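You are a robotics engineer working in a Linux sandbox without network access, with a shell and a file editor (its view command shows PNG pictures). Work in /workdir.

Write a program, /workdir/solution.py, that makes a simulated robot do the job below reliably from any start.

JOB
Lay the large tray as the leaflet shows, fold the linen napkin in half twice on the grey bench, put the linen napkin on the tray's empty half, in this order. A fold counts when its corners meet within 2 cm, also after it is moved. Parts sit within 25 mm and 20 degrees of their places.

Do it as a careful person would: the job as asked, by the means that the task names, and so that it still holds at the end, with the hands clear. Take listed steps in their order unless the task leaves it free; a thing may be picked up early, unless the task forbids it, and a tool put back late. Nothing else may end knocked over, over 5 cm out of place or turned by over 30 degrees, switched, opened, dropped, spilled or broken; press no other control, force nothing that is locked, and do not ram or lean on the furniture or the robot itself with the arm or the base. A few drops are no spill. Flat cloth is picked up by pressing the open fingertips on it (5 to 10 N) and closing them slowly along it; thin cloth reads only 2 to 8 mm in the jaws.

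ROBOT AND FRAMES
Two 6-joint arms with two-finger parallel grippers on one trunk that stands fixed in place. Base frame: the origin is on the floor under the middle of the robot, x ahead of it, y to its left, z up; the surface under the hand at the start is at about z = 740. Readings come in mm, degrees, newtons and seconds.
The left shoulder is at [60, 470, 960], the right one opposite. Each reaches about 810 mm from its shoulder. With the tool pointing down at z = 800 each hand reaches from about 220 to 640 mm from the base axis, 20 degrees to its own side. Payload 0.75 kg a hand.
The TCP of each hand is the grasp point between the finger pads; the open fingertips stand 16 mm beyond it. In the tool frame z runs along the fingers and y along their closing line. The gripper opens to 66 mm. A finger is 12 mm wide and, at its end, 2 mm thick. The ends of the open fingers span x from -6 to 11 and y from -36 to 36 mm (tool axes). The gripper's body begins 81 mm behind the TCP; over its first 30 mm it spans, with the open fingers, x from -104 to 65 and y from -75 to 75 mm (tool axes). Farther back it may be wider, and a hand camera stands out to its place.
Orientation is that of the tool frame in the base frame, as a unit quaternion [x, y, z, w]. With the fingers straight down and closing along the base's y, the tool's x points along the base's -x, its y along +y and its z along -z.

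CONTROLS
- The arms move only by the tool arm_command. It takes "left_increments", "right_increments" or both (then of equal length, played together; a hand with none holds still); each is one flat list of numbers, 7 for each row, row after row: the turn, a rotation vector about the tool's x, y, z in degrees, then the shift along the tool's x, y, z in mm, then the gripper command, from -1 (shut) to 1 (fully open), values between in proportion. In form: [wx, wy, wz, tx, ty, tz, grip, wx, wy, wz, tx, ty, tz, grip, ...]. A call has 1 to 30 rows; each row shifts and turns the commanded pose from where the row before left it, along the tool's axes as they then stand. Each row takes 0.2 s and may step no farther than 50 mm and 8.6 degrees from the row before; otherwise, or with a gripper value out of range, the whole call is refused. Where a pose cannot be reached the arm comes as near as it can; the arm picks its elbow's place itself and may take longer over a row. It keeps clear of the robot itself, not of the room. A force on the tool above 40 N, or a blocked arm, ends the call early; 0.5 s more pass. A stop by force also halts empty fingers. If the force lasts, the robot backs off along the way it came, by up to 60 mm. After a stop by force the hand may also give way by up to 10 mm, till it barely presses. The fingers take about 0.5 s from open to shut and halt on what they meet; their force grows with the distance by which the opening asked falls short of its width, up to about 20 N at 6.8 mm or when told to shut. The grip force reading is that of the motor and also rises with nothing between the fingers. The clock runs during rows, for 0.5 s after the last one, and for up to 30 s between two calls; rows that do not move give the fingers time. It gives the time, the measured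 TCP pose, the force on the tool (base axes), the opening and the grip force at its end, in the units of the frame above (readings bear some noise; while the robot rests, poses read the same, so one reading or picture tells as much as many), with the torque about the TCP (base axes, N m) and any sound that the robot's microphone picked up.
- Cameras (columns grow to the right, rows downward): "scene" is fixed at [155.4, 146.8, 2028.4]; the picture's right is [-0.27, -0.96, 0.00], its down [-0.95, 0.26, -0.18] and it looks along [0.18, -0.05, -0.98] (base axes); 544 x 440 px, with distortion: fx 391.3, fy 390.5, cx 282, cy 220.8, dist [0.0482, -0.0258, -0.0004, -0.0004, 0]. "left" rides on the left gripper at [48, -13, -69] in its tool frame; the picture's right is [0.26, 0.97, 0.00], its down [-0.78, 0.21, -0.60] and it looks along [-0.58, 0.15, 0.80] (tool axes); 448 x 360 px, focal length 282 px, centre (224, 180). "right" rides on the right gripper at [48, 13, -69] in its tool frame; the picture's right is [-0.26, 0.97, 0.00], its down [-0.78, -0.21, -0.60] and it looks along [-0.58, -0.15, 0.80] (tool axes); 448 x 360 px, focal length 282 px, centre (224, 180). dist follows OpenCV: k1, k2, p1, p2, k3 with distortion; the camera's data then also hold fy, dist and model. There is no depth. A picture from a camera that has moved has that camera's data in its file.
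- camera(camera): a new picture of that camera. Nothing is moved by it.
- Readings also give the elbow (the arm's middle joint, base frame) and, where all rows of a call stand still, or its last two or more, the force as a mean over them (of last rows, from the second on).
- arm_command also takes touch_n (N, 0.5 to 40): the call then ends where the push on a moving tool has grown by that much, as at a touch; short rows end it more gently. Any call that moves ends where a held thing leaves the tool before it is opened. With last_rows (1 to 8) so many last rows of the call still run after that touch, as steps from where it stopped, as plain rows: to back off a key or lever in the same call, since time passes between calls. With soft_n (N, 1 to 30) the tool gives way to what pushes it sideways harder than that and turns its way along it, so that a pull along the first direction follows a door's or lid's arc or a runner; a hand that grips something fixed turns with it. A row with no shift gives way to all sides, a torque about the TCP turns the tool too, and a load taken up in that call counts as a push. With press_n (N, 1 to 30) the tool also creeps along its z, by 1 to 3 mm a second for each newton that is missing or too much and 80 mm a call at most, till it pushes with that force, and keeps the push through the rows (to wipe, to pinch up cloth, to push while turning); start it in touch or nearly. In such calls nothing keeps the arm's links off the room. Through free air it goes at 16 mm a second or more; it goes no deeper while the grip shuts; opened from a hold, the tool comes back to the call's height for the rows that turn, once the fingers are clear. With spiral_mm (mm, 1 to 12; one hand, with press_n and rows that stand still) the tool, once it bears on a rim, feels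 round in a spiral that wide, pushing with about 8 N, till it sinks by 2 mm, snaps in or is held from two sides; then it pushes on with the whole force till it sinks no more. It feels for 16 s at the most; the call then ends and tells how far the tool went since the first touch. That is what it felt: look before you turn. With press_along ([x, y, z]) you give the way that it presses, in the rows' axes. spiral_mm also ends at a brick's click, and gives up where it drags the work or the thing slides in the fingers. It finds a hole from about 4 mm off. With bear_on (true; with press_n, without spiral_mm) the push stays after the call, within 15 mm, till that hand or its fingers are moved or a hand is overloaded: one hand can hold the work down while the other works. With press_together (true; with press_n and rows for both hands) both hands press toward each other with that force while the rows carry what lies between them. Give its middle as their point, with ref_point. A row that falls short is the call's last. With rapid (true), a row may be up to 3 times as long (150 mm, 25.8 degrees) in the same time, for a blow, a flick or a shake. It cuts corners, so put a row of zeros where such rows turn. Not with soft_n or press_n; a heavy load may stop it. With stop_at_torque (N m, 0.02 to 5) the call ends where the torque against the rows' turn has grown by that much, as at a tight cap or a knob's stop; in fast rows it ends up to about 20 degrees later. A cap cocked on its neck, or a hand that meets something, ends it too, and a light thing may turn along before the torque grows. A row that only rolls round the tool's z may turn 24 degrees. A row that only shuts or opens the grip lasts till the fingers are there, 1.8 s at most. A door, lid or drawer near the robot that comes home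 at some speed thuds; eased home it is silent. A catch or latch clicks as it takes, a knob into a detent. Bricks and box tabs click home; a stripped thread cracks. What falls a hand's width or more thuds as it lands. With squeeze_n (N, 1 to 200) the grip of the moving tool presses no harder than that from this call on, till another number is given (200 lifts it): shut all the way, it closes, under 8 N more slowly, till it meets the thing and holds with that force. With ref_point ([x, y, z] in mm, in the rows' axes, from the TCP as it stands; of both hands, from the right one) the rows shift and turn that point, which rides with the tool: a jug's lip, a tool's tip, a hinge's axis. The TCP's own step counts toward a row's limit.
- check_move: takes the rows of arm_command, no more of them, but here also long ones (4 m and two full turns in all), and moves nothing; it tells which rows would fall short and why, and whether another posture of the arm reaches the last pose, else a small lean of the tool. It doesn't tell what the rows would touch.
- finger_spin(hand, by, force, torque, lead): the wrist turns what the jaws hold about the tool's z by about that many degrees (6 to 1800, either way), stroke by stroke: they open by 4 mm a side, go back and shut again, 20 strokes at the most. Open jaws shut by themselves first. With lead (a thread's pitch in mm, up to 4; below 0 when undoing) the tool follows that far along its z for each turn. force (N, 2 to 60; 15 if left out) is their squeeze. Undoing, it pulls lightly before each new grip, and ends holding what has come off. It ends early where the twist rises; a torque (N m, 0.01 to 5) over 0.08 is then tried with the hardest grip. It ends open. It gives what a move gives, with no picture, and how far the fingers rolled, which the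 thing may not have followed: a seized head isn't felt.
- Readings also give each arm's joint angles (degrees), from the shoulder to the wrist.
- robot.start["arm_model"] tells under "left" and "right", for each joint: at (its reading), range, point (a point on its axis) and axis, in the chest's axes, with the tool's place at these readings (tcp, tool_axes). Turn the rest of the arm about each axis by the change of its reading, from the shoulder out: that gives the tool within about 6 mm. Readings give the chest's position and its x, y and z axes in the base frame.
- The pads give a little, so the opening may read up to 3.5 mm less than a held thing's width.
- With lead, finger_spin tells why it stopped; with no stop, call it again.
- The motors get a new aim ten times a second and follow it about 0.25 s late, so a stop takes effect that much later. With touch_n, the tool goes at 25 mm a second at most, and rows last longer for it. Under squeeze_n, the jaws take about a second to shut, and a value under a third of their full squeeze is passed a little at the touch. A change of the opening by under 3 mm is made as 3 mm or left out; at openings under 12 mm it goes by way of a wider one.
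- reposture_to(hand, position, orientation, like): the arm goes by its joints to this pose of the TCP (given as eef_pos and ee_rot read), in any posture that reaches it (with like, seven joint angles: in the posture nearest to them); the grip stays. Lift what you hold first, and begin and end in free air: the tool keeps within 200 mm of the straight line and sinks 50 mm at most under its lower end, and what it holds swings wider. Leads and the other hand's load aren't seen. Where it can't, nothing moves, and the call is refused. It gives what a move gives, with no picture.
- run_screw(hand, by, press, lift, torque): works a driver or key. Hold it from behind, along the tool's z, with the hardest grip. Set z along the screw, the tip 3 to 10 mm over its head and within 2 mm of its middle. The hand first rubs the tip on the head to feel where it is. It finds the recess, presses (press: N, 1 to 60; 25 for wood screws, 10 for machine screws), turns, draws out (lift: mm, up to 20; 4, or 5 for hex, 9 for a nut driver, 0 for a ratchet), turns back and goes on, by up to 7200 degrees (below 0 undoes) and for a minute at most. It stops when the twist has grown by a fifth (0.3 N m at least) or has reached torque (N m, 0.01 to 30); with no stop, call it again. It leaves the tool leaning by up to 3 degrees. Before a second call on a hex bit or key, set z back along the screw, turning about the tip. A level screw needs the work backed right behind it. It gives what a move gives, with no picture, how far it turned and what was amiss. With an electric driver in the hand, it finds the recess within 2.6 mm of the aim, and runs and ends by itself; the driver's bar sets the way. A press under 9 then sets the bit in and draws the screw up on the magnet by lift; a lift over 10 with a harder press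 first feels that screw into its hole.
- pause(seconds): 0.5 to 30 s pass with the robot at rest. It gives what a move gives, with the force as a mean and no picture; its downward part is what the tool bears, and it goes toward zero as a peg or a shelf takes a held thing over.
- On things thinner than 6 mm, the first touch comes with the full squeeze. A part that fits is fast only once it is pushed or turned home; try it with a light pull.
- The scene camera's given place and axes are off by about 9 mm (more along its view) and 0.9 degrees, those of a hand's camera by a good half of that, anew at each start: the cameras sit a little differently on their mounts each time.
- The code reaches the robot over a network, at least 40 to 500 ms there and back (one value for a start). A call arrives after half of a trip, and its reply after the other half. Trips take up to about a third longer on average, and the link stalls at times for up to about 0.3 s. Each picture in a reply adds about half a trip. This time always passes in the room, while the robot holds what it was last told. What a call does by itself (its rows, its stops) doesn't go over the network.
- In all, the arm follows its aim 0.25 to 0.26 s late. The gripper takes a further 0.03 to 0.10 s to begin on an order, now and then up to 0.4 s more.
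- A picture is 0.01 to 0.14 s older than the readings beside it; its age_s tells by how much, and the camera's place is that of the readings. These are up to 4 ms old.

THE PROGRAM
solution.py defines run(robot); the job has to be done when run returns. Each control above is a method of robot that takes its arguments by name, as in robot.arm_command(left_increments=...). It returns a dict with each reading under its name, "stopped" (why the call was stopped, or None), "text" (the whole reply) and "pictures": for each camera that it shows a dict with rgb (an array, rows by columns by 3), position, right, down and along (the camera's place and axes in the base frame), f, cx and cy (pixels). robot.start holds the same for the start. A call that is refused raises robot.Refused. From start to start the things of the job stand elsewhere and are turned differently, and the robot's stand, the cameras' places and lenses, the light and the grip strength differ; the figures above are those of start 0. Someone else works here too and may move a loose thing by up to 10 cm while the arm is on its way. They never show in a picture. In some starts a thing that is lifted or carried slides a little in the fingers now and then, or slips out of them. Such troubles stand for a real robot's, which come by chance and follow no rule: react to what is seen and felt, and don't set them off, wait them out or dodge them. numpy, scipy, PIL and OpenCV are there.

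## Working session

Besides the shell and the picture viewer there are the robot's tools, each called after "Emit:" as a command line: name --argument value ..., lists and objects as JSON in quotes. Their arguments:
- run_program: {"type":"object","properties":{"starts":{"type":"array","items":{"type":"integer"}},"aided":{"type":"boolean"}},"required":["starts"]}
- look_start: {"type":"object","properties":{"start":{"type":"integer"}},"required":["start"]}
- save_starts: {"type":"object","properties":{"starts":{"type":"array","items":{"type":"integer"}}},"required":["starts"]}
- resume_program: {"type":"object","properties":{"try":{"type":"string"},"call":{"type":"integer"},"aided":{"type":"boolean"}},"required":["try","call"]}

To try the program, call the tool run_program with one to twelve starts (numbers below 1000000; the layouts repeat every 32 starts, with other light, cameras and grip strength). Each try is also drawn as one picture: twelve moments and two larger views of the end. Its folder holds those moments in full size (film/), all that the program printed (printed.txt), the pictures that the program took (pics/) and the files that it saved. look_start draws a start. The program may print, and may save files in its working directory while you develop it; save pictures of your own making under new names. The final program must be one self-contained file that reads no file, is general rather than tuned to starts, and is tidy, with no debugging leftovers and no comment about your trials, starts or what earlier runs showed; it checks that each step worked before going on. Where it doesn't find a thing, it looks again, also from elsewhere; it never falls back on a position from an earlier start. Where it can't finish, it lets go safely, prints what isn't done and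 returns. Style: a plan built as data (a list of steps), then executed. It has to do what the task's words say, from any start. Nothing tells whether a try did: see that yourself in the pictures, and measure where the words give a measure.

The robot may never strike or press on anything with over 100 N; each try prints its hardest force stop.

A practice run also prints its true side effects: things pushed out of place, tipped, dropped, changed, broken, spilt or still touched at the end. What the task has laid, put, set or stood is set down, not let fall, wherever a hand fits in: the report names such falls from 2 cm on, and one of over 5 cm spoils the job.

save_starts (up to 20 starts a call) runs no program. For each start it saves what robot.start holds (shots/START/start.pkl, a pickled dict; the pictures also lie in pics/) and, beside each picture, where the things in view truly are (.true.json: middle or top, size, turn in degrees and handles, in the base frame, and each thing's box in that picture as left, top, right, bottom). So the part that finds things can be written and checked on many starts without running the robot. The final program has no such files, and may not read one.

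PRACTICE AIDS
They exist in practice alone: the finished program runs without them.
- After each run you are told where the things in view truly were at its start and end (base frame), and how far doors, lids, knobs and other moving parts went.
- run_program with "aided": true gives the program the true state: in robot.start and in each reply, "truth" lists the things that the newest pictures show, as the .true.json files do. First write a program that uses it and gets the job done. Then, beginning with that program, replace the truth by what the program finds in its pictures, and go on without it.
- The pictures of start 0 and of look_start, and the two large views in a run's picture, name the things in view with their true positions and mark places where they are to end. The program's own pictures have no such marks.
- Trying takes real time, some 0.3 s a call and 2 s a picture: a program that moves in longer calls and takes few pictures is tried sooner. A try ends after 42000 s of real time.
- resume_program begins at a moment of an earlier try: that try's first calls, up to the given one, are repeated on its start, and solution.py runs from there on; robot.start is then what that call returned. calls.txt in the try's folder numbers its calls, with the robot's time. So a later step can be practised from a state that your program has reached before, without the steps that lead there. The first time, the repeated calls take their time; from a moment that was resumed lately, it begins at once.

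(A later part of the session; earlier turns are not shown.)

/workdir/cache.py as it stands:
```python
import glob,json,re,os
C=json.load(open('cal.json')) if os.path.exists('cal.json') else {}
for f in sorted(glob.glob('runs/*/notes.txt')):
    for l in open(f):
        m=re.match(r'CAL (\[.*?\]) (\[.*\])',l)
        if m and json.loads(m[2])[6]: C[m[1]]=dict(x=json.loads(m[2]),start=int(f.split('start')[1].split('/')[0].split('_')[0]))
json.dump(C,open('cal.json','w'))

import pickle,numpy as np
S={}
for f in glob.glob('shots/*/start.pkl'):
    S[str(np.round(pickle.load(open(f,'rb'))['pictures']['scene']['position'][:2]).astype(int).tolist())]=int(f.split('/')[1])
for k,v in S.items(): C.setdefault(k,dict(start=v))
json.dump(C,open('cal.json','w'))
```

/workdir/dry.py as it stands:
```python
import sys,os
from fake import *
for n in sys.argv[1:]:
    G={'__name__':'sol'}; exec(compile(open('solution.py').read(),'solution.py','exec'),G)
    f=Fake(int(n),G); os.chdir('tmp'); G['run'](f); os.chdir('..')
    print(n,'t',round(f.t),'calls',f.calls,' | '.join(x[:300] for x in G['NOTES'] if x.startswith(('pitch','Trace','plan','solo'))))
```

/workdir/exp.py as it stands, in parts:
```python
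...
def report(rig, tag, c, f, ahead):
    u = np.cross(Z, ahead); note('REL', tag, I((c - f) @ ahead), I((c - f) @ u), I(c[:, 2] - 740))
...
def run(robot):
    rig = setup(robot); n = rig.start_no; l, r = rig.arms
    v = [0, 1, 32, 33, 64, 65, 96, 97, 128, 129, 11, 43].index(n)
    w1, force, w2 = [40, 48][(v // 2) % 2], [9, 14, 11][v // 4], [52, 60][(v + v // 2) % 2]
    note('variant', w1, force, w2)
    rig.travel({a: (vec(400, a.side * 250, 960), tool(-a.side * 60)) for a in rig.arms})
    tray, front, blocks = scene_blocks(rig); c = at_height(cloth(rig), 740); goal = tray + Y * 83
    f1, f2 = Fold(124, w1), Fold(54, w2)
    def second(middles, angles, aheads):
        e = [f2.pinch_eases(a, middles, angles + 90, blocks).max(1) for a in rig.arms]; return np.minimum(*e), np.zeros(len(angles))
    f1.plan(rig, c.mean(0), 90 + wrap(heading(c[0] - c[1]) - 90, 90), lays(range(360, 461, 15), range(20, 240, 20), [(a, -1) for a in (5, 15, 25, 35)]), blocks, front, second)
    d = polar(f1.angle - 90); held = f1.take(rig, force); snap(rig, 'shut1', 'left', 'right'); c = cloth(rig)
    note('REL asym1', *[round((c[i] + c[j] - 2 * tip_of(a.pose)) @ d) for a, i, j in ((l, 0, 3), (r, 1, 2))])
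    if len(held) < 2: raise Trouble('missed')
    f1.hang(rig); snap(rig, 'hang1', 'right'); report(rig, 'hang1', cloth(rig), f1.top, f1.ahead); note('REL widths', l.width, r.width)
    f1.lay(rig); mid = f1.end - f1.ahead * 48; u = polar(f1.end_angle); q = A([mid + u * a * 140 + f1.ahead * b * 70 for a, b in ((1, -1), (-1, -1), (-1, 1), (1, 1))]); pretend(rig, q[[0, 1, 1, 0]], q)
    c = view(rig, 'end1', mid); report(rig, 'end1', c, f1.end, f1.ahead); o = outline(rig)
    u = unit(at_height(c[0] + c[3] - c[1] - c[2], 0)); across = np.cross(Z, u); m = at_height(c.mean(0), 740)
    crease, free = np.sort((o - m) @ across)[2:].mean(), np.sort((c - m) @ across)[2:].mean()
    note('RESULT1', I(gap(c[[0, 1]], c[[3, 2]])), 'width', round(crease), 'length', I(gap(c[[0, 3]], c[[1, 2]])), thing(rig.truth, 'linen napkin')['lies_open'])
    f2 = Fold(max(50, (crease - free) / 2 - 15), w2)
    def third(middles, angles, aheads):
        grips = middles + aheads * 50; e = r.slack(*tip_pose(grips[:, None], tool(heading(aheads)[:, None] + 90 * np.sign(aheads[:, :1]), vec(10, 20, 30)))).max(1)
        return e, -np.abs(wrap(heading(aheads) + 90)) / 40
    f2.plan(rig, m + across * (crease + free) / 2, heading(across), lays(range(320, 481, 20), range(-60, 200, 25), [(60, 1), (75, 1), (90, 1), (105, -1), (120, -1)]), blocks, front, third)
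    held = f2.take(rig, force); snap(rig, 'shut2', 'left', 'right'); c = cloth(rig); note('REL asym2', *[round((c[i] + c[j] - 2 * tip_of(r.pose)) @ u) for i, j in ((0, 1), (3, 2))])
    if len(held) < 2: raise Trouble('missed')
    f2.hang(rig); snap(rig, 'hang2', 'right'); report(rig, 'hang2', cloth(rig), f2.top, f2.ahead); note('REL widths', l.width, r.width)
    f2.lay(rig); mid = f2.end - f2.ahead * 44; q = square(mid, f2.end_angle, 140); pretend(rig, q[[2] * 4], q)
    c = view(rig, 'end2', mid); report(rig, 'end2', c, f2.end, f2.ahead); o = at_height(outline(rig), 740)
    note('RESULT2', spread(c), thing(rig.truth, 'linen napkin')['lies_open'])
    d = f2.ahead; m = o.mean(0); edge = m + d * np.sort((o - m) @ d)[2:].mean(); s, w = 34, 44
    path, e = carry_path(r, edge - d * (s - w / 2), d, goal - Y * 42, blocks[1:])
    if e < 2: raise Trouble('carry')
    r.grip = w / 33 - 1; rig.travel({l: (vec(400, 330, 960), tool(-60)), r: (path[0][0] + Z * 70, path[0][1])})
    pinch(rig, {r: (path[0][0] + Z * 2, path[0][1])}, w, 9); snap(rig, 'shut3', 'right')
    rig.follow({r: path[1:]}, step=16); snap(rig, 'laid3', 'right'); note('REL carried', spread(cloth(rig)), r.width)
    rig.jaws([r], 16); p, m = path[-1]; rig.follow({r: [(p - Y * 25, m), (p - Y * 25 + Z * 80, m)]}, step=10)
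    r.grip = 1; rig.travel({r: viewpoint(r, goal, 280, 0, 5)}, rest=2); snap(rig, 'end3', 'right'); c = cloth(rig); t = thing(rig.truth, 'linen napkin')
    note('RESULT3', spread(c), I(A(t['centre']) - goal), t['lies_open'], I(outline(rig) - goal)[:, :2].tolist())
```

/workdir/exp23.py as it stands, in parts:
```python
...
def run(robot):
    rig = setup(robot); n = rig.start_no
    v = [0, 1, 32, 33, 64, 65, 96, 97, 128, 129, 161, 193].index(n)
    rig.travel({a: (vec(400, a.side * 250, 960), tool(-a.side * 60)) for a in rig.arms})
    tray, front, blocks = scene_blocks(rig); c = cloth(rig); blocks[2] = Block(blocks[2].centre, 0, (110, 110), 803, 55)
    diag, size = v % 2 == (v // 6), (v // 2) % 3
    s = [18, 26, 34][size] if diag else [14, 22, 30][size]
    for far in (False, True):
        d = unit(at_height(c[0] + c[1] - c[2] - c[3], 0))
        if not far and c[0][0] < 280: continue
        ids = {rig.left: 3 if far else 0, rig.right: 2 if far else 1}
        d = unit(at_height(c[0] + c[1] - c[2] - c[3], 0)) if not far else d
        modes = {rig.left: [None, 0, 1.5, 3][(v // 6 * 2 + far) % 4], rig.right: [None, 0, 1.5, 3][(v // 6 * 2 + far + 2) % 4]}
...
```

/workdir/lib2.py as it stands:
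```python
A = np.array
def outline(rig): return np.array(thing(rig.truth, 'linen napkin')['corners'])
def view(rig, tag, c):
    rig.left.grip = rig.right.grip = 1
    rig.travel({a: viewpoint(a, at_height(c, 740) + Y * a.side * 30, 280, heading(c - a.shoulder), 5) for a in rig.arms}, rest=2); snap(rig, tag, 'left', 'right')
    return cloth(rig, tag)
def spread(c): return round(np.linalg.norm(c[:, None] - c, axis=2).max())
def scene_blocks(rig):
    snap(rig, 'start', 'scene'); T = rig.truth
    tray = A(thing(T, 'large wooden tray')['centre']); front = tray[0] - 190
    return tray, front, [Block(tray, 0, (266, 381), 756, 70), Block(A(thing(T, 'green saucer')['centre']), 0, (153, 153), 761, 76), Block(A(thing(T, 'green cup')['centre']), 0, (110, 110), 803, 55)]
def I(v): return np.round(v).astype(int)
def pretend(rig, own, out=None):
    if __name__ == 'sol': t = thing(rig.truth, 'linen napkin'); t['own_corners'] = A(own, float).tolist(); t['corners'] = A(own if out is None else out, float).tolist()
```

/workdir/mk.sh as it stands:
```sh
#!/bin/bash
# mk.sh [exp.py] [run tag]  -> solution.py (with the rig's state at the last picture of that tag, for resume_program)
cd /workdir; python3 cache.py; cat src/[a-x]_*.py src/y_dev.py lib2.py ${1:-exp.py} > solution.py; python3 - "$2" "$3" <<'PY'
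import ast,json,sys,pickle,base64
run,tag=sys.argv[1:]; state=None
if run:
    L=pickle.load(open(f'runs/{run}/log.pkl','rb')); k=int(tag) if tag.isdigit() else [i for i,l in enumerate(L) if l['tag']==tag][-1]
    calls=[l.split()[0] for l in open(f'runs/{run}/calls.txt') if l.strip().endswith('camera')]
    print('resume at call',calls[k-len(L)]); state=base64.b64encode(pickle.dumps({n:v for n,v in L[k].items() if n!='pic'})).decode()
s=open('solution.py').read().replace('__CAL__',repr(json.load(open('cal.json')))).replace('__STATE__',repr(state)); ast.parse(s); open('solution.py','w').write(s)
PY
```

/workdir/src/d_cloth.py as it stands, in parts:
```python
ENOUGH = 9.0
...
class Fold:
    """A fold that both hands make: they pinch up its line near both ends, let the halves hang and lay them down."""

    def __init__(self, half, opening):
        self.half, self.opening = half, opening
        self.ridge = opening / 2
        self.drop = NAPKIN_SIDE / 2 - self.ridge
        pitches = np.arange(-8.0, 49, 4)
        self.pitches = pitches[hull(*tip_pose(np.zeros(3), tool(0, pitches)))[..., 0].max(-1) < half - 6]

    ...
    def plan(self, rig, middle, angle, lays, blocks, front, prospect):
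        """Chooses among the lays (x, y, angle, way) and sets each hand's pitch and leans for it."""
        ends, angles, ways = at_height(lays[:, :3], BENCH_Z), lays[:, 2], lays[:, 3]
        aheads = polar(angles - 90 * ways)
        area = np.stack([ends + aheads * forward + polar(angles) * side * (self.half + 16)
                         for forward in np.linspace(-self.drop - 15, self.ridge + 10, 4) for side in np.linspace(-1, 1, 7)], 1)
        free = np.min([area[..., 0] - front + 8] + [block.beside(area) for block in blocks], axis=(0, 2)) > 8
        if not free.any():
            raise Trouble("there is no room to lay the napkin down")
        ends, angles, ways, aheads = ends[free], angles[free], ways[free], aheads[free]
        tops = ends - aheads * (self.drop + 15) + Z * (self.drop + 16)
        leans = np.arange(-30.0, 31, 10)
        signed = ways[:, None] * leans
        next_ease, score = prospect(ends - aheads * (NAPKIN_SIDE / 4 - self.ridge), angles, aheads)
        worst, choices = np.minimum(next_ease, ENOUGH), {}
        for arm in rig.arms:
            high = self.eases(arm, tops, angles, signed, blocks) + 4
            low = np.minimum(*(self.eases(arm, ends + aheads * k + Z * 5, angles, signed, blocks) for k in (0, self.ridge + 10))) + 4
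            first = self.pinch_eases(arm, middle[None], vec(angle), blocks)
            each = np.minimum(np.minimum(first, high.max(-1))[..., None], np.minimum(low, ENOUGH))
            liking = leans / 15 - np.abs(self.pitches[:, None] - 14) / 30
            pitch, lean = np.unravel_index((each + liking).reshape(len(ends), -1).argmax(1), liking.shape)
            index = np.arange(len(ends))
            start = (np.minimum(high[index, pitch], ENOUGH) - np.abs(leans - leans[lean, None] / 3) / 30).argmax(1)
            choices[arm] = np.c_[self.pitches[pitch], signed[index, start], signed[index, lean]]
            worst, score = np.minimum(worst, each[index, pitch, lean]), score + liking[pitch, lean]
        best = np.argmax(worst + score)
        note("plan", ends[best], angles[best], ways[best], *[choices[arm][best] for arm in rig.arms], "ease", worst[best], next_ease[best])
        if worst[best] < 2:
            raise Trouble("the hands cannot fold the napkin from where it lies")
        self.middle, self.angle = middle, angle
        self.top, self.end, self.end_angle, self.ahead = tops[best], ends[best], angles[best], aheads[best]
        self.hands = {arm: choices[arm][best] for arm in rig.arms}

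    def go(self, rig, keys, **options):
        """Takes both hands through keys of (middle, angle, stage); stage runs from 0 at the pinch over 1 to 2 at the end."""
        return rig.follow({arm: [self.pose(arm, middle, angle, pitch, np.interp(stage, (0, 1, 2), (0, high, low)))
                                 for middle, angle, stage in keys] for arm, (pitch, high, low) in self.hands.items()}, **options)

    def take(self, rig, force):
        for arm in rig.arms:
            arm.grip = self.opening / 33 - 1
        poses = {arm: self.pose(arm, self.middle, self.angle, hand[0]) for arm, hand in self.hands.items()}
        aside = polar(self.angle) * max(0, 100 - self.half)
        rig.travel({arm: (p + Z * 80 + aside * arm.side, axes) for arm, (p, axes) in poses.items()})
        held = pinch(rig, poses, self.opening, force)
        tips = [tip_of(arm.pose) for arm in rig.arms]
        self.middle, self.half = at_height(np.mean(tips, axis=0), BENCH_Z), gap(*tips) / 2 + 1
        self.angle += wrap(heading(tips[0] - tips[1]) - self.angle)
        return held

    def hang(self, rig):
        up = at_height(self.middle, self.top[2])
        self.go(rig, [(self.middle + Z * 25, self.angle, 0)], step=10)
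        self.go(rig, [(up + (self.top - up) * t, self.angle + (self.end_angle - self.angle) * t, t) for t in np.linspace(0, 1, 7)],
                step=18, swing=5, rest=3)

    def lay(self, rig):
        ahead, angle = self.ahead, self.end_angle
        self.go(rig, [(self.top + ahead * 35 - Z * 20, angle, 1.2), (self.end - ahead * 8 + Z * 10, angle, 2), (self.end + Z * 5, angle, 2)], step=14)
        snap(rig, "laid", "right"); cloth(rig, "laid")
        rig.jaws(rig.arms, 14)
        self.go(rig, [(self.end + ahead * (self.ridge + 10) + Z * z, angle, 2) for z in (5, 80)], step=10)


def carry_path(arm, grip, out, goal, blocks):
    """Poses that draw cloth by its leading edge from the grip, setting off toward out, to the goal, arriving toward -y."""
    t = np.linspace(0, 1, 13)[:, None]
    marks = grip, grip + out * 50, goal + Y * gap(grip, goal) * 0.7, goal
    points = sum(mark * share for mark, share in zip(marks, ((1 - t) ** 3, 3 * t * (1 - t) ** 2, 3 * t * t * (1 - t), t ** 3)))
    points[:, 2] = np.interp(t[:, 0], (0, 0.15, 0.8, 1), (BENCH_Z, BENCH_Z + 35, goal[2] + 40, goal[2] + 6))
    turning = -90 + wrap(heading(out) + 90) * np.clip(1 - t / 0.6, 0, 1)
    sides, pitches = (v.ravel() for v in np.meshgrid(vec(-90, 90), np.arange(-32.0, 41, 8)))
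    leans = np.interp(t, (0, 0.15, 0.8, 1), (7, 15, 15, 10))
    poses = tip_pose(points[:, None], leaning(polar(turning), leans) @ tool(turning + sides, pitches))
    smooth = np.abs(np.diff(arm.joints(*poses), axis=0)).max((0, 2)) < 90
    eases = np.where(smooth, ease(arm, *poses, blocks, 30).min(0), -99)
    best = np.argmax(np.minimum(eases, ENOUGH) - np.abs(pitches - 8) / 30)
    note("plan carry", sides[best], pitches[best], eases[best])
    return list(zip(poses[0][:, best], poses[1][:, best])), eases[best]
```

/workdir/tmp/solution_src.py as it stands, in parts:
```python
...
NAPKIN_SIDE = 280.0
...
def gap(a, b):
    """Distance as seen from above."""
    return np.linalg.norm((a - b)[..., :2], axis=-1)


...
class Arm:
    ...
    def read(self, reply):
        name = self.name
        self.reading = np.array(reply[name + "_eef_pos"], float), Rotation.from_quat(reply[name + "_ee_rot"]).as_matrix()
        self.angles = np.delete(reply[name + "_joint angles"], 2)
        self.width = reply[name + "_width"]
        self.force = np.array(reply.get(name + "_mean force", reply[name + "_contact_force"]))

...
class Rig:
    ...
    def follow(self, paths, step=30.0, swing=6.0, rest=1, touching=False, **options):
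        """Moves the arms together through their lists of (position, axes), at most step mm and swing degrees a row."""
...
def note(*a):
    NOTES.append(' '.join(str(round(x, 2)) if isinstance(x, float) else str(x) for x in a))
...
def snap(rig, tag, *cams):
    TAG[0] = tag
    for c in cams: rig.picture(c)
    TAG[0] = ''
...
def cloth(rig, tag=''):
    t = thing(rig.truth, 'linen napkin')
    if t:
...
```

View /workdir/tmp/a.png

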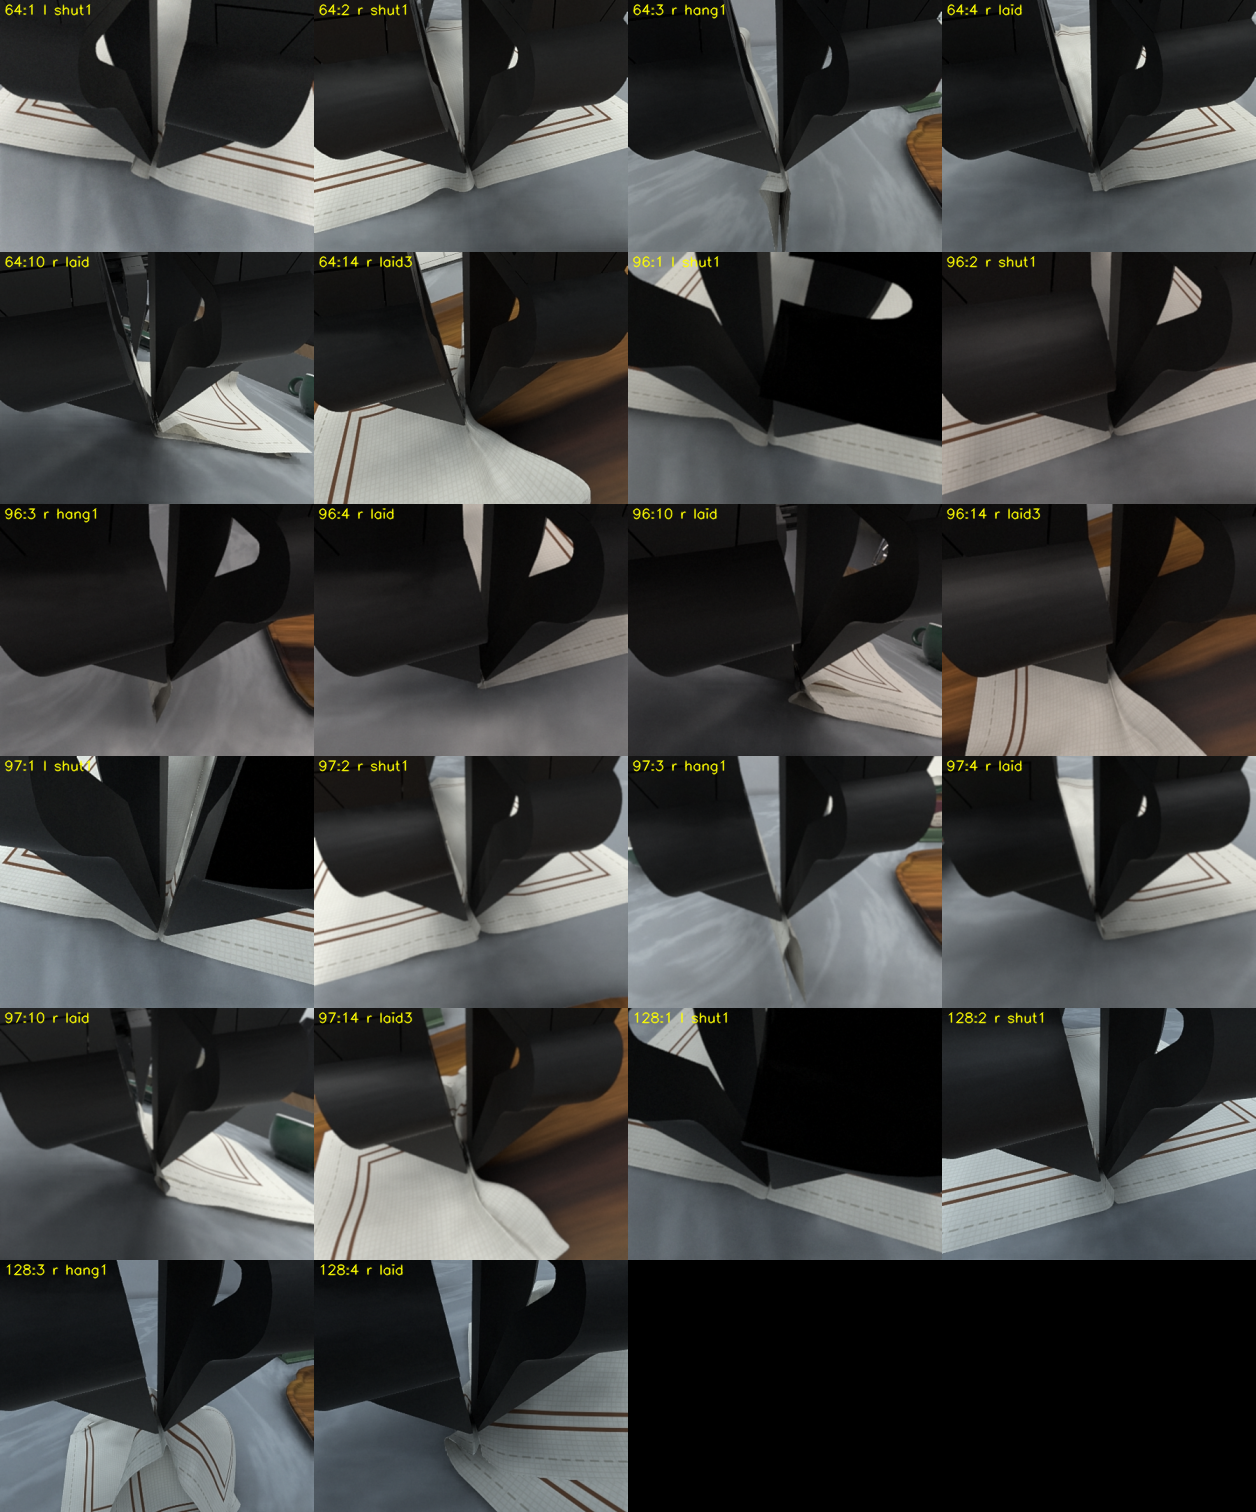

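```bash
cd /workdir && python3 - <<'EOF'
s=open('src/d_cloth.py').read()
s=s.replace('''    def __init__(self, half, opening):
        self.half, self.opening = half, opening
        self.ridge = opening / 2
        self.drop = NAPKIN_SIDE / 2 - self.ridge
''','''    def __init__(self, half, opening, glide, low, taut=1):
        self.half, self.opening, self.low, self.taut = half, opening, low, taut
        self.ridge = opening / 2
        self.drop = NAPKIN_SIDE / 2 - self.ridge - 5
        self.glide, self.run = glide, self.drop - 30 + glide
''')
s=s.replace("np.linspace(-self.drop - 15, self.ridge + 10, 4)","np.linspace(15 - self.run, self.ridge + 10, 4)")
s=s.replace("tops = ends - aheads * (self.drop + 15) + Z * (self.drop + 16)","tops = ends - aheads * self.run + Z * (self.drop + 12)")
s=s.replace("start = (np.minimum(high[index, pitch], ENOUGH) - np.abs(leans - leans[lean, None] / 3) / 30).argmax(1)","start = (np.minimum(high[index, pitch], ENOUGH) + leans / 10).argmax(1)")
s=s.replace("score + liking[pitch, lean]","score + liking[pitch, lean] + leans[start] / 15")
s=s.replace("liking = leans / 15 -","liking = np.minimum(leans, 21) / 20 -")
s=s.replace("gap(*tips) / 2 + 1","gap(*tips) / 2 + self.taut")
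s=s.replace('''        self.go(rig, [(self.top + ahead * 35 - Z * 20, angle, 1.2), (self.end - ahead * 8 + Z * 10, angle, 2), (self.end + Z * 5, angle, 2)], step=14)
''','''        self.go(rig, [(self.top + ahead * self.glide - Z * 32, angle, 1.3), (self.top + ahead * (self.glide + 35) - Z * 66, angle, 1.6),
                      (self.end - ahead * 8 + Z * (self.low + 5), angle, 2), (self.end + Z * self.low, angle, 2)], step=14)
''')
s=s.replace("for z in (5, 80)], step=10)","for z in (self.low, 80)], step=10)")
s=s.replace("(7, 15, 15, 10)","(5, 15, 15, 10)")
s=s.replace('''        self.go(rig, [(self.middle + Z * 25, self.angle, 0)], step=10)
''','''        self.go(rig, [(self.middle + Z * 25, self.angle, 0)], step=10); note("REL up", *[a.width for a in rig.arms])
''')
open('src/d_cloth.py','w').write(s)
s=open('exp.py').read()
s=s.replace("w1, force, w2 = [40, 48][(v // 2) % 2], [9, 14, 11][v // 4], [52, 60][(v + v // 2) % 2]","w1, force, w2 = [40, 36, 40, 44][(v + v // 4) % 4], 11, [46, 52, 60][v // 4]; glide, taut, low = [85, 115][(v // 2) % 2], [1, 4][(v + v // 2 + v // 4) % 2], [9, 13][v % 2]")
s=s.replace("note('variant', w1, force, w2)","note('variant', w1, w2, glide, taut, low)")
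s=s.replace("f1, f2 = Fold(124, w1), Fold(54, w2)","f1, f2 = Fold(124, w1, 60, 7), Fold(50, w2, glide, low)")
s=s.replace("f2 = Fold(max(50, (crease - free) / 2 - 15), w2)","f2 = Fold(48, w2, glide, low, taut)")
s=s.replace("f2.plan(rig, m + across * (crease + free) / 2,","f2.plan(rig, m + across * (free + 13 + 48),")
s=s.replace("[(60, 1), (75, 1), (90, 1), (105, -1), (120, -1)]","[(75, 1), (90, 1)]").replace("range(320, 481, 20), range(-60, 200, 25)","range(380, 481, 15), range(-40, 120, 20)")
s=s.replace("w, 9); snap(rig, 'shut3'","w, 5); snap(rig, 'shut3'").replace("goal - Y * 42","goal - Y * 36")
s=s.replace("rig.follow({r: [(p - Y * 25, m), (p - Y * 25 + Z * 80, m)]}, step=10)","rig.follow({r: [(p - Y * 22 + Z * 4, m), (p - Y * 22 + Z * 80, m)]}, step=10)")
s=s.replace("report(rig, 'hang1', cloth(rig), f1.top, f1.ahead); ","").replace("report(rig, 'hang2', cloth(rig), f2.top, f2.ahead); ","").replace("report(rig, 'end1', c, f1.end, f1.ahead); ","").replace("report(rig, 'end2', c, f2.end, f2.ahead); ","")
s=s.replace("note('RESULT3', spread(c), I(A(t['centre']) - goal), t['lies_open'], I(outline(rig) - goal)[:, :2].tolist())","note('RESULT3', spread(c), I(A(t['centre']) - goal), t['lies_open'])")
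s=s.replace("blocks[2] = ","blocks[2] = ")
open('exp.py','w').write(s)
EOF
sed -i "s/0, (110, 110), 803, 55)/0, (130, 130), 803, 65)/" lib2.py
./mk.sh && time python3 dry.py 0 1 11 32 33 | cut -c1-900
```

```text
0 t 90 calls 41 plan [390. 120. 740.] 15.0 -1.0 [  4. -30. -20.] [  4. -30.  10.] ease 7.58 7.58 | plan [380.  60. 740.] 75.0 1.0 [32. 30. 30.] [32. 30. 30.] ease 7.58 18.04 | plan carry 90.0 16.0 3.05
1 t 91 calls 41 plan [405. 100. 740.] 25.0 -1.0 [ -4. -30. -20.] [ 12. -30. -10.] ease 5.49 5.49 | plan [425.  40. 740.] 75.0 1.0 [32. 30. 20.] [32. 30. 30.] ease 5.7 15.92 | plan carry 90.0 16.0 3.04
11 t 88 calls 41 plan [390. 100. 740.] 15.0 -1.0 [ -4. -30. -20.] [  0. -30.  10.] ease 9.0 11.49 | plan [395.  40. 740.] 75.0 1.0 [32. 30. 20.] [32. 30. 30.] ease 9.0 19.2 | plan carry 90.0 16.0 2.04
CRASH Traceback (most recent call last):
  File "solution.py", line 676, in run
    try: main(robot)
         ~~~~^^^^^^^
  File "solution.py", line 761, in run
    if e < 2: raise Trouble('carry')
              ^^^^^^^^^^^^^^^^^^^^^^
sol.Trouble: carry

32 t 67 calls 29 plan [390. 120. 740.] 15.0 -1.0 [  4. -30. -20.] [  4. -30.  10.] ease 7.58 7.58 | plan [395.  80. 740.] 75.0 1.0 [32. 30. 30.] [32. 30. 30.] ease 7.58 13.25 | plan carry 90.0 16.0 -4.38 | Traceback (most recent call last):
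  File "solution.py", line 676, in run
    try: main(robot)
         ~~~~^^^^^^^
  File "solution.py", line 761, in run
    if e < 2: raise Trouble('carry')
              ^^^^^^^^^^^^^^^^^^^^^^
sol.Trouble: carry

33 t 92 calls 41 plan [405. 100. 740.] 25.0 -1.0 [  0. -30. -10.] [ 12. -30. -10.] ease 5.38 5.38 | plan [440. -20. 740.] 90.0 1.0 [32. 30. 20.] [32. 30. 20.] ease 5.89 19.09 | plan carry 90.0 16.0 8.25
real	0m20.805s
user	0m19.857s
sys	0m1.099s
```

```bash
cd /workdir && ls && cat mk.sh res.sh nt.sh
```

```text
an1.py
an2.py
an3.py
an4.py
an5.py
an6.py
an7.py
an8.py
an9.py
cache.py
cal.json
cam.py
crop.py
dry.py
dv.py
exp.py
exp16.py
exp22.py
exp23.py
exp24.py
exp26.py
fake.py
fk.py
lay.py
lib0.py
lib1.py
lib2.py
lib2_old.py
mk.sh
nt.sh
pics
pre.py
res.sh
runs
sheet.py
shots
solution.py
src
start0
t1.py
t2.py
t3.py
t4.py
t5.py
t6.py
t7.py
t8.py
t9.py
tmp
vw.py
#!/bin/bash
# mk.sh [exp.py] [run tag]  -> solution.py (with the rig's state at the last picture of that tag, for resume_program)
cd /workdir; python3 cache.py; cat src/[a-x]_*.py src/y_dev.py lib2.py ${1:-exp.py} > solution.py; python3 - "$2" "$3" <<'PY'
import ast,json,sys,pickle,base64
run,tag=sys.argv[1:]; state=None
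if run:
    L=pickle.load(open(f'runs/{run}/log.pkl','rb')); k=int(tag) if tag.isdigit() else [i for i,l in enumerate(L) if l['tag']==tag][-1]
    calls=[l.split()[0] for l in open(f'runs/{run}/calls.txt') if l.strip().endswith('camera')]
    print('resume at call',calls[k-len(L)]); state=base64.b64encode(pickle.dumps({n:v for n,v in L[k].items() if n!='pic'})).decode()
s=open('solution.py').read().replace('__CAL__',repr(json.load(open('cal.json')))).replace('__STATE__',repr(state)); ast.parse(s); open('solution.py','w').write(s)
PY
#!/bin/bash
date; ./nt.sh '^$' "${1:-variant|RESULT|^<run|Error|Refused|REL}" 200 | sed -E 's/ None//; s/REL //; s/RESULT/R/; s/pinch //; s/level //' | tr -s ' ' | sed 's/\[ /[/g' | awk '/^==/{printf "\n%s:", substr($2,10); next} /^(R[0-9]|hang)/{printf "\n  %s;", $0; next} {printf " %s;", $0}'; echo
#!/bin/bash
cd /workdir; n=$(ls runs/*/notes.txt | sort | tail -1 | cut -d/ -f2 | cut -c1-3)
for d in runs/${n}_*; do echo "== $d"; grep -v '^pic' $d/notes.txt | grep -E "${2:-.}" | grep -vE "${1:-^$}" | cut -c1-${3:-230}; done
```

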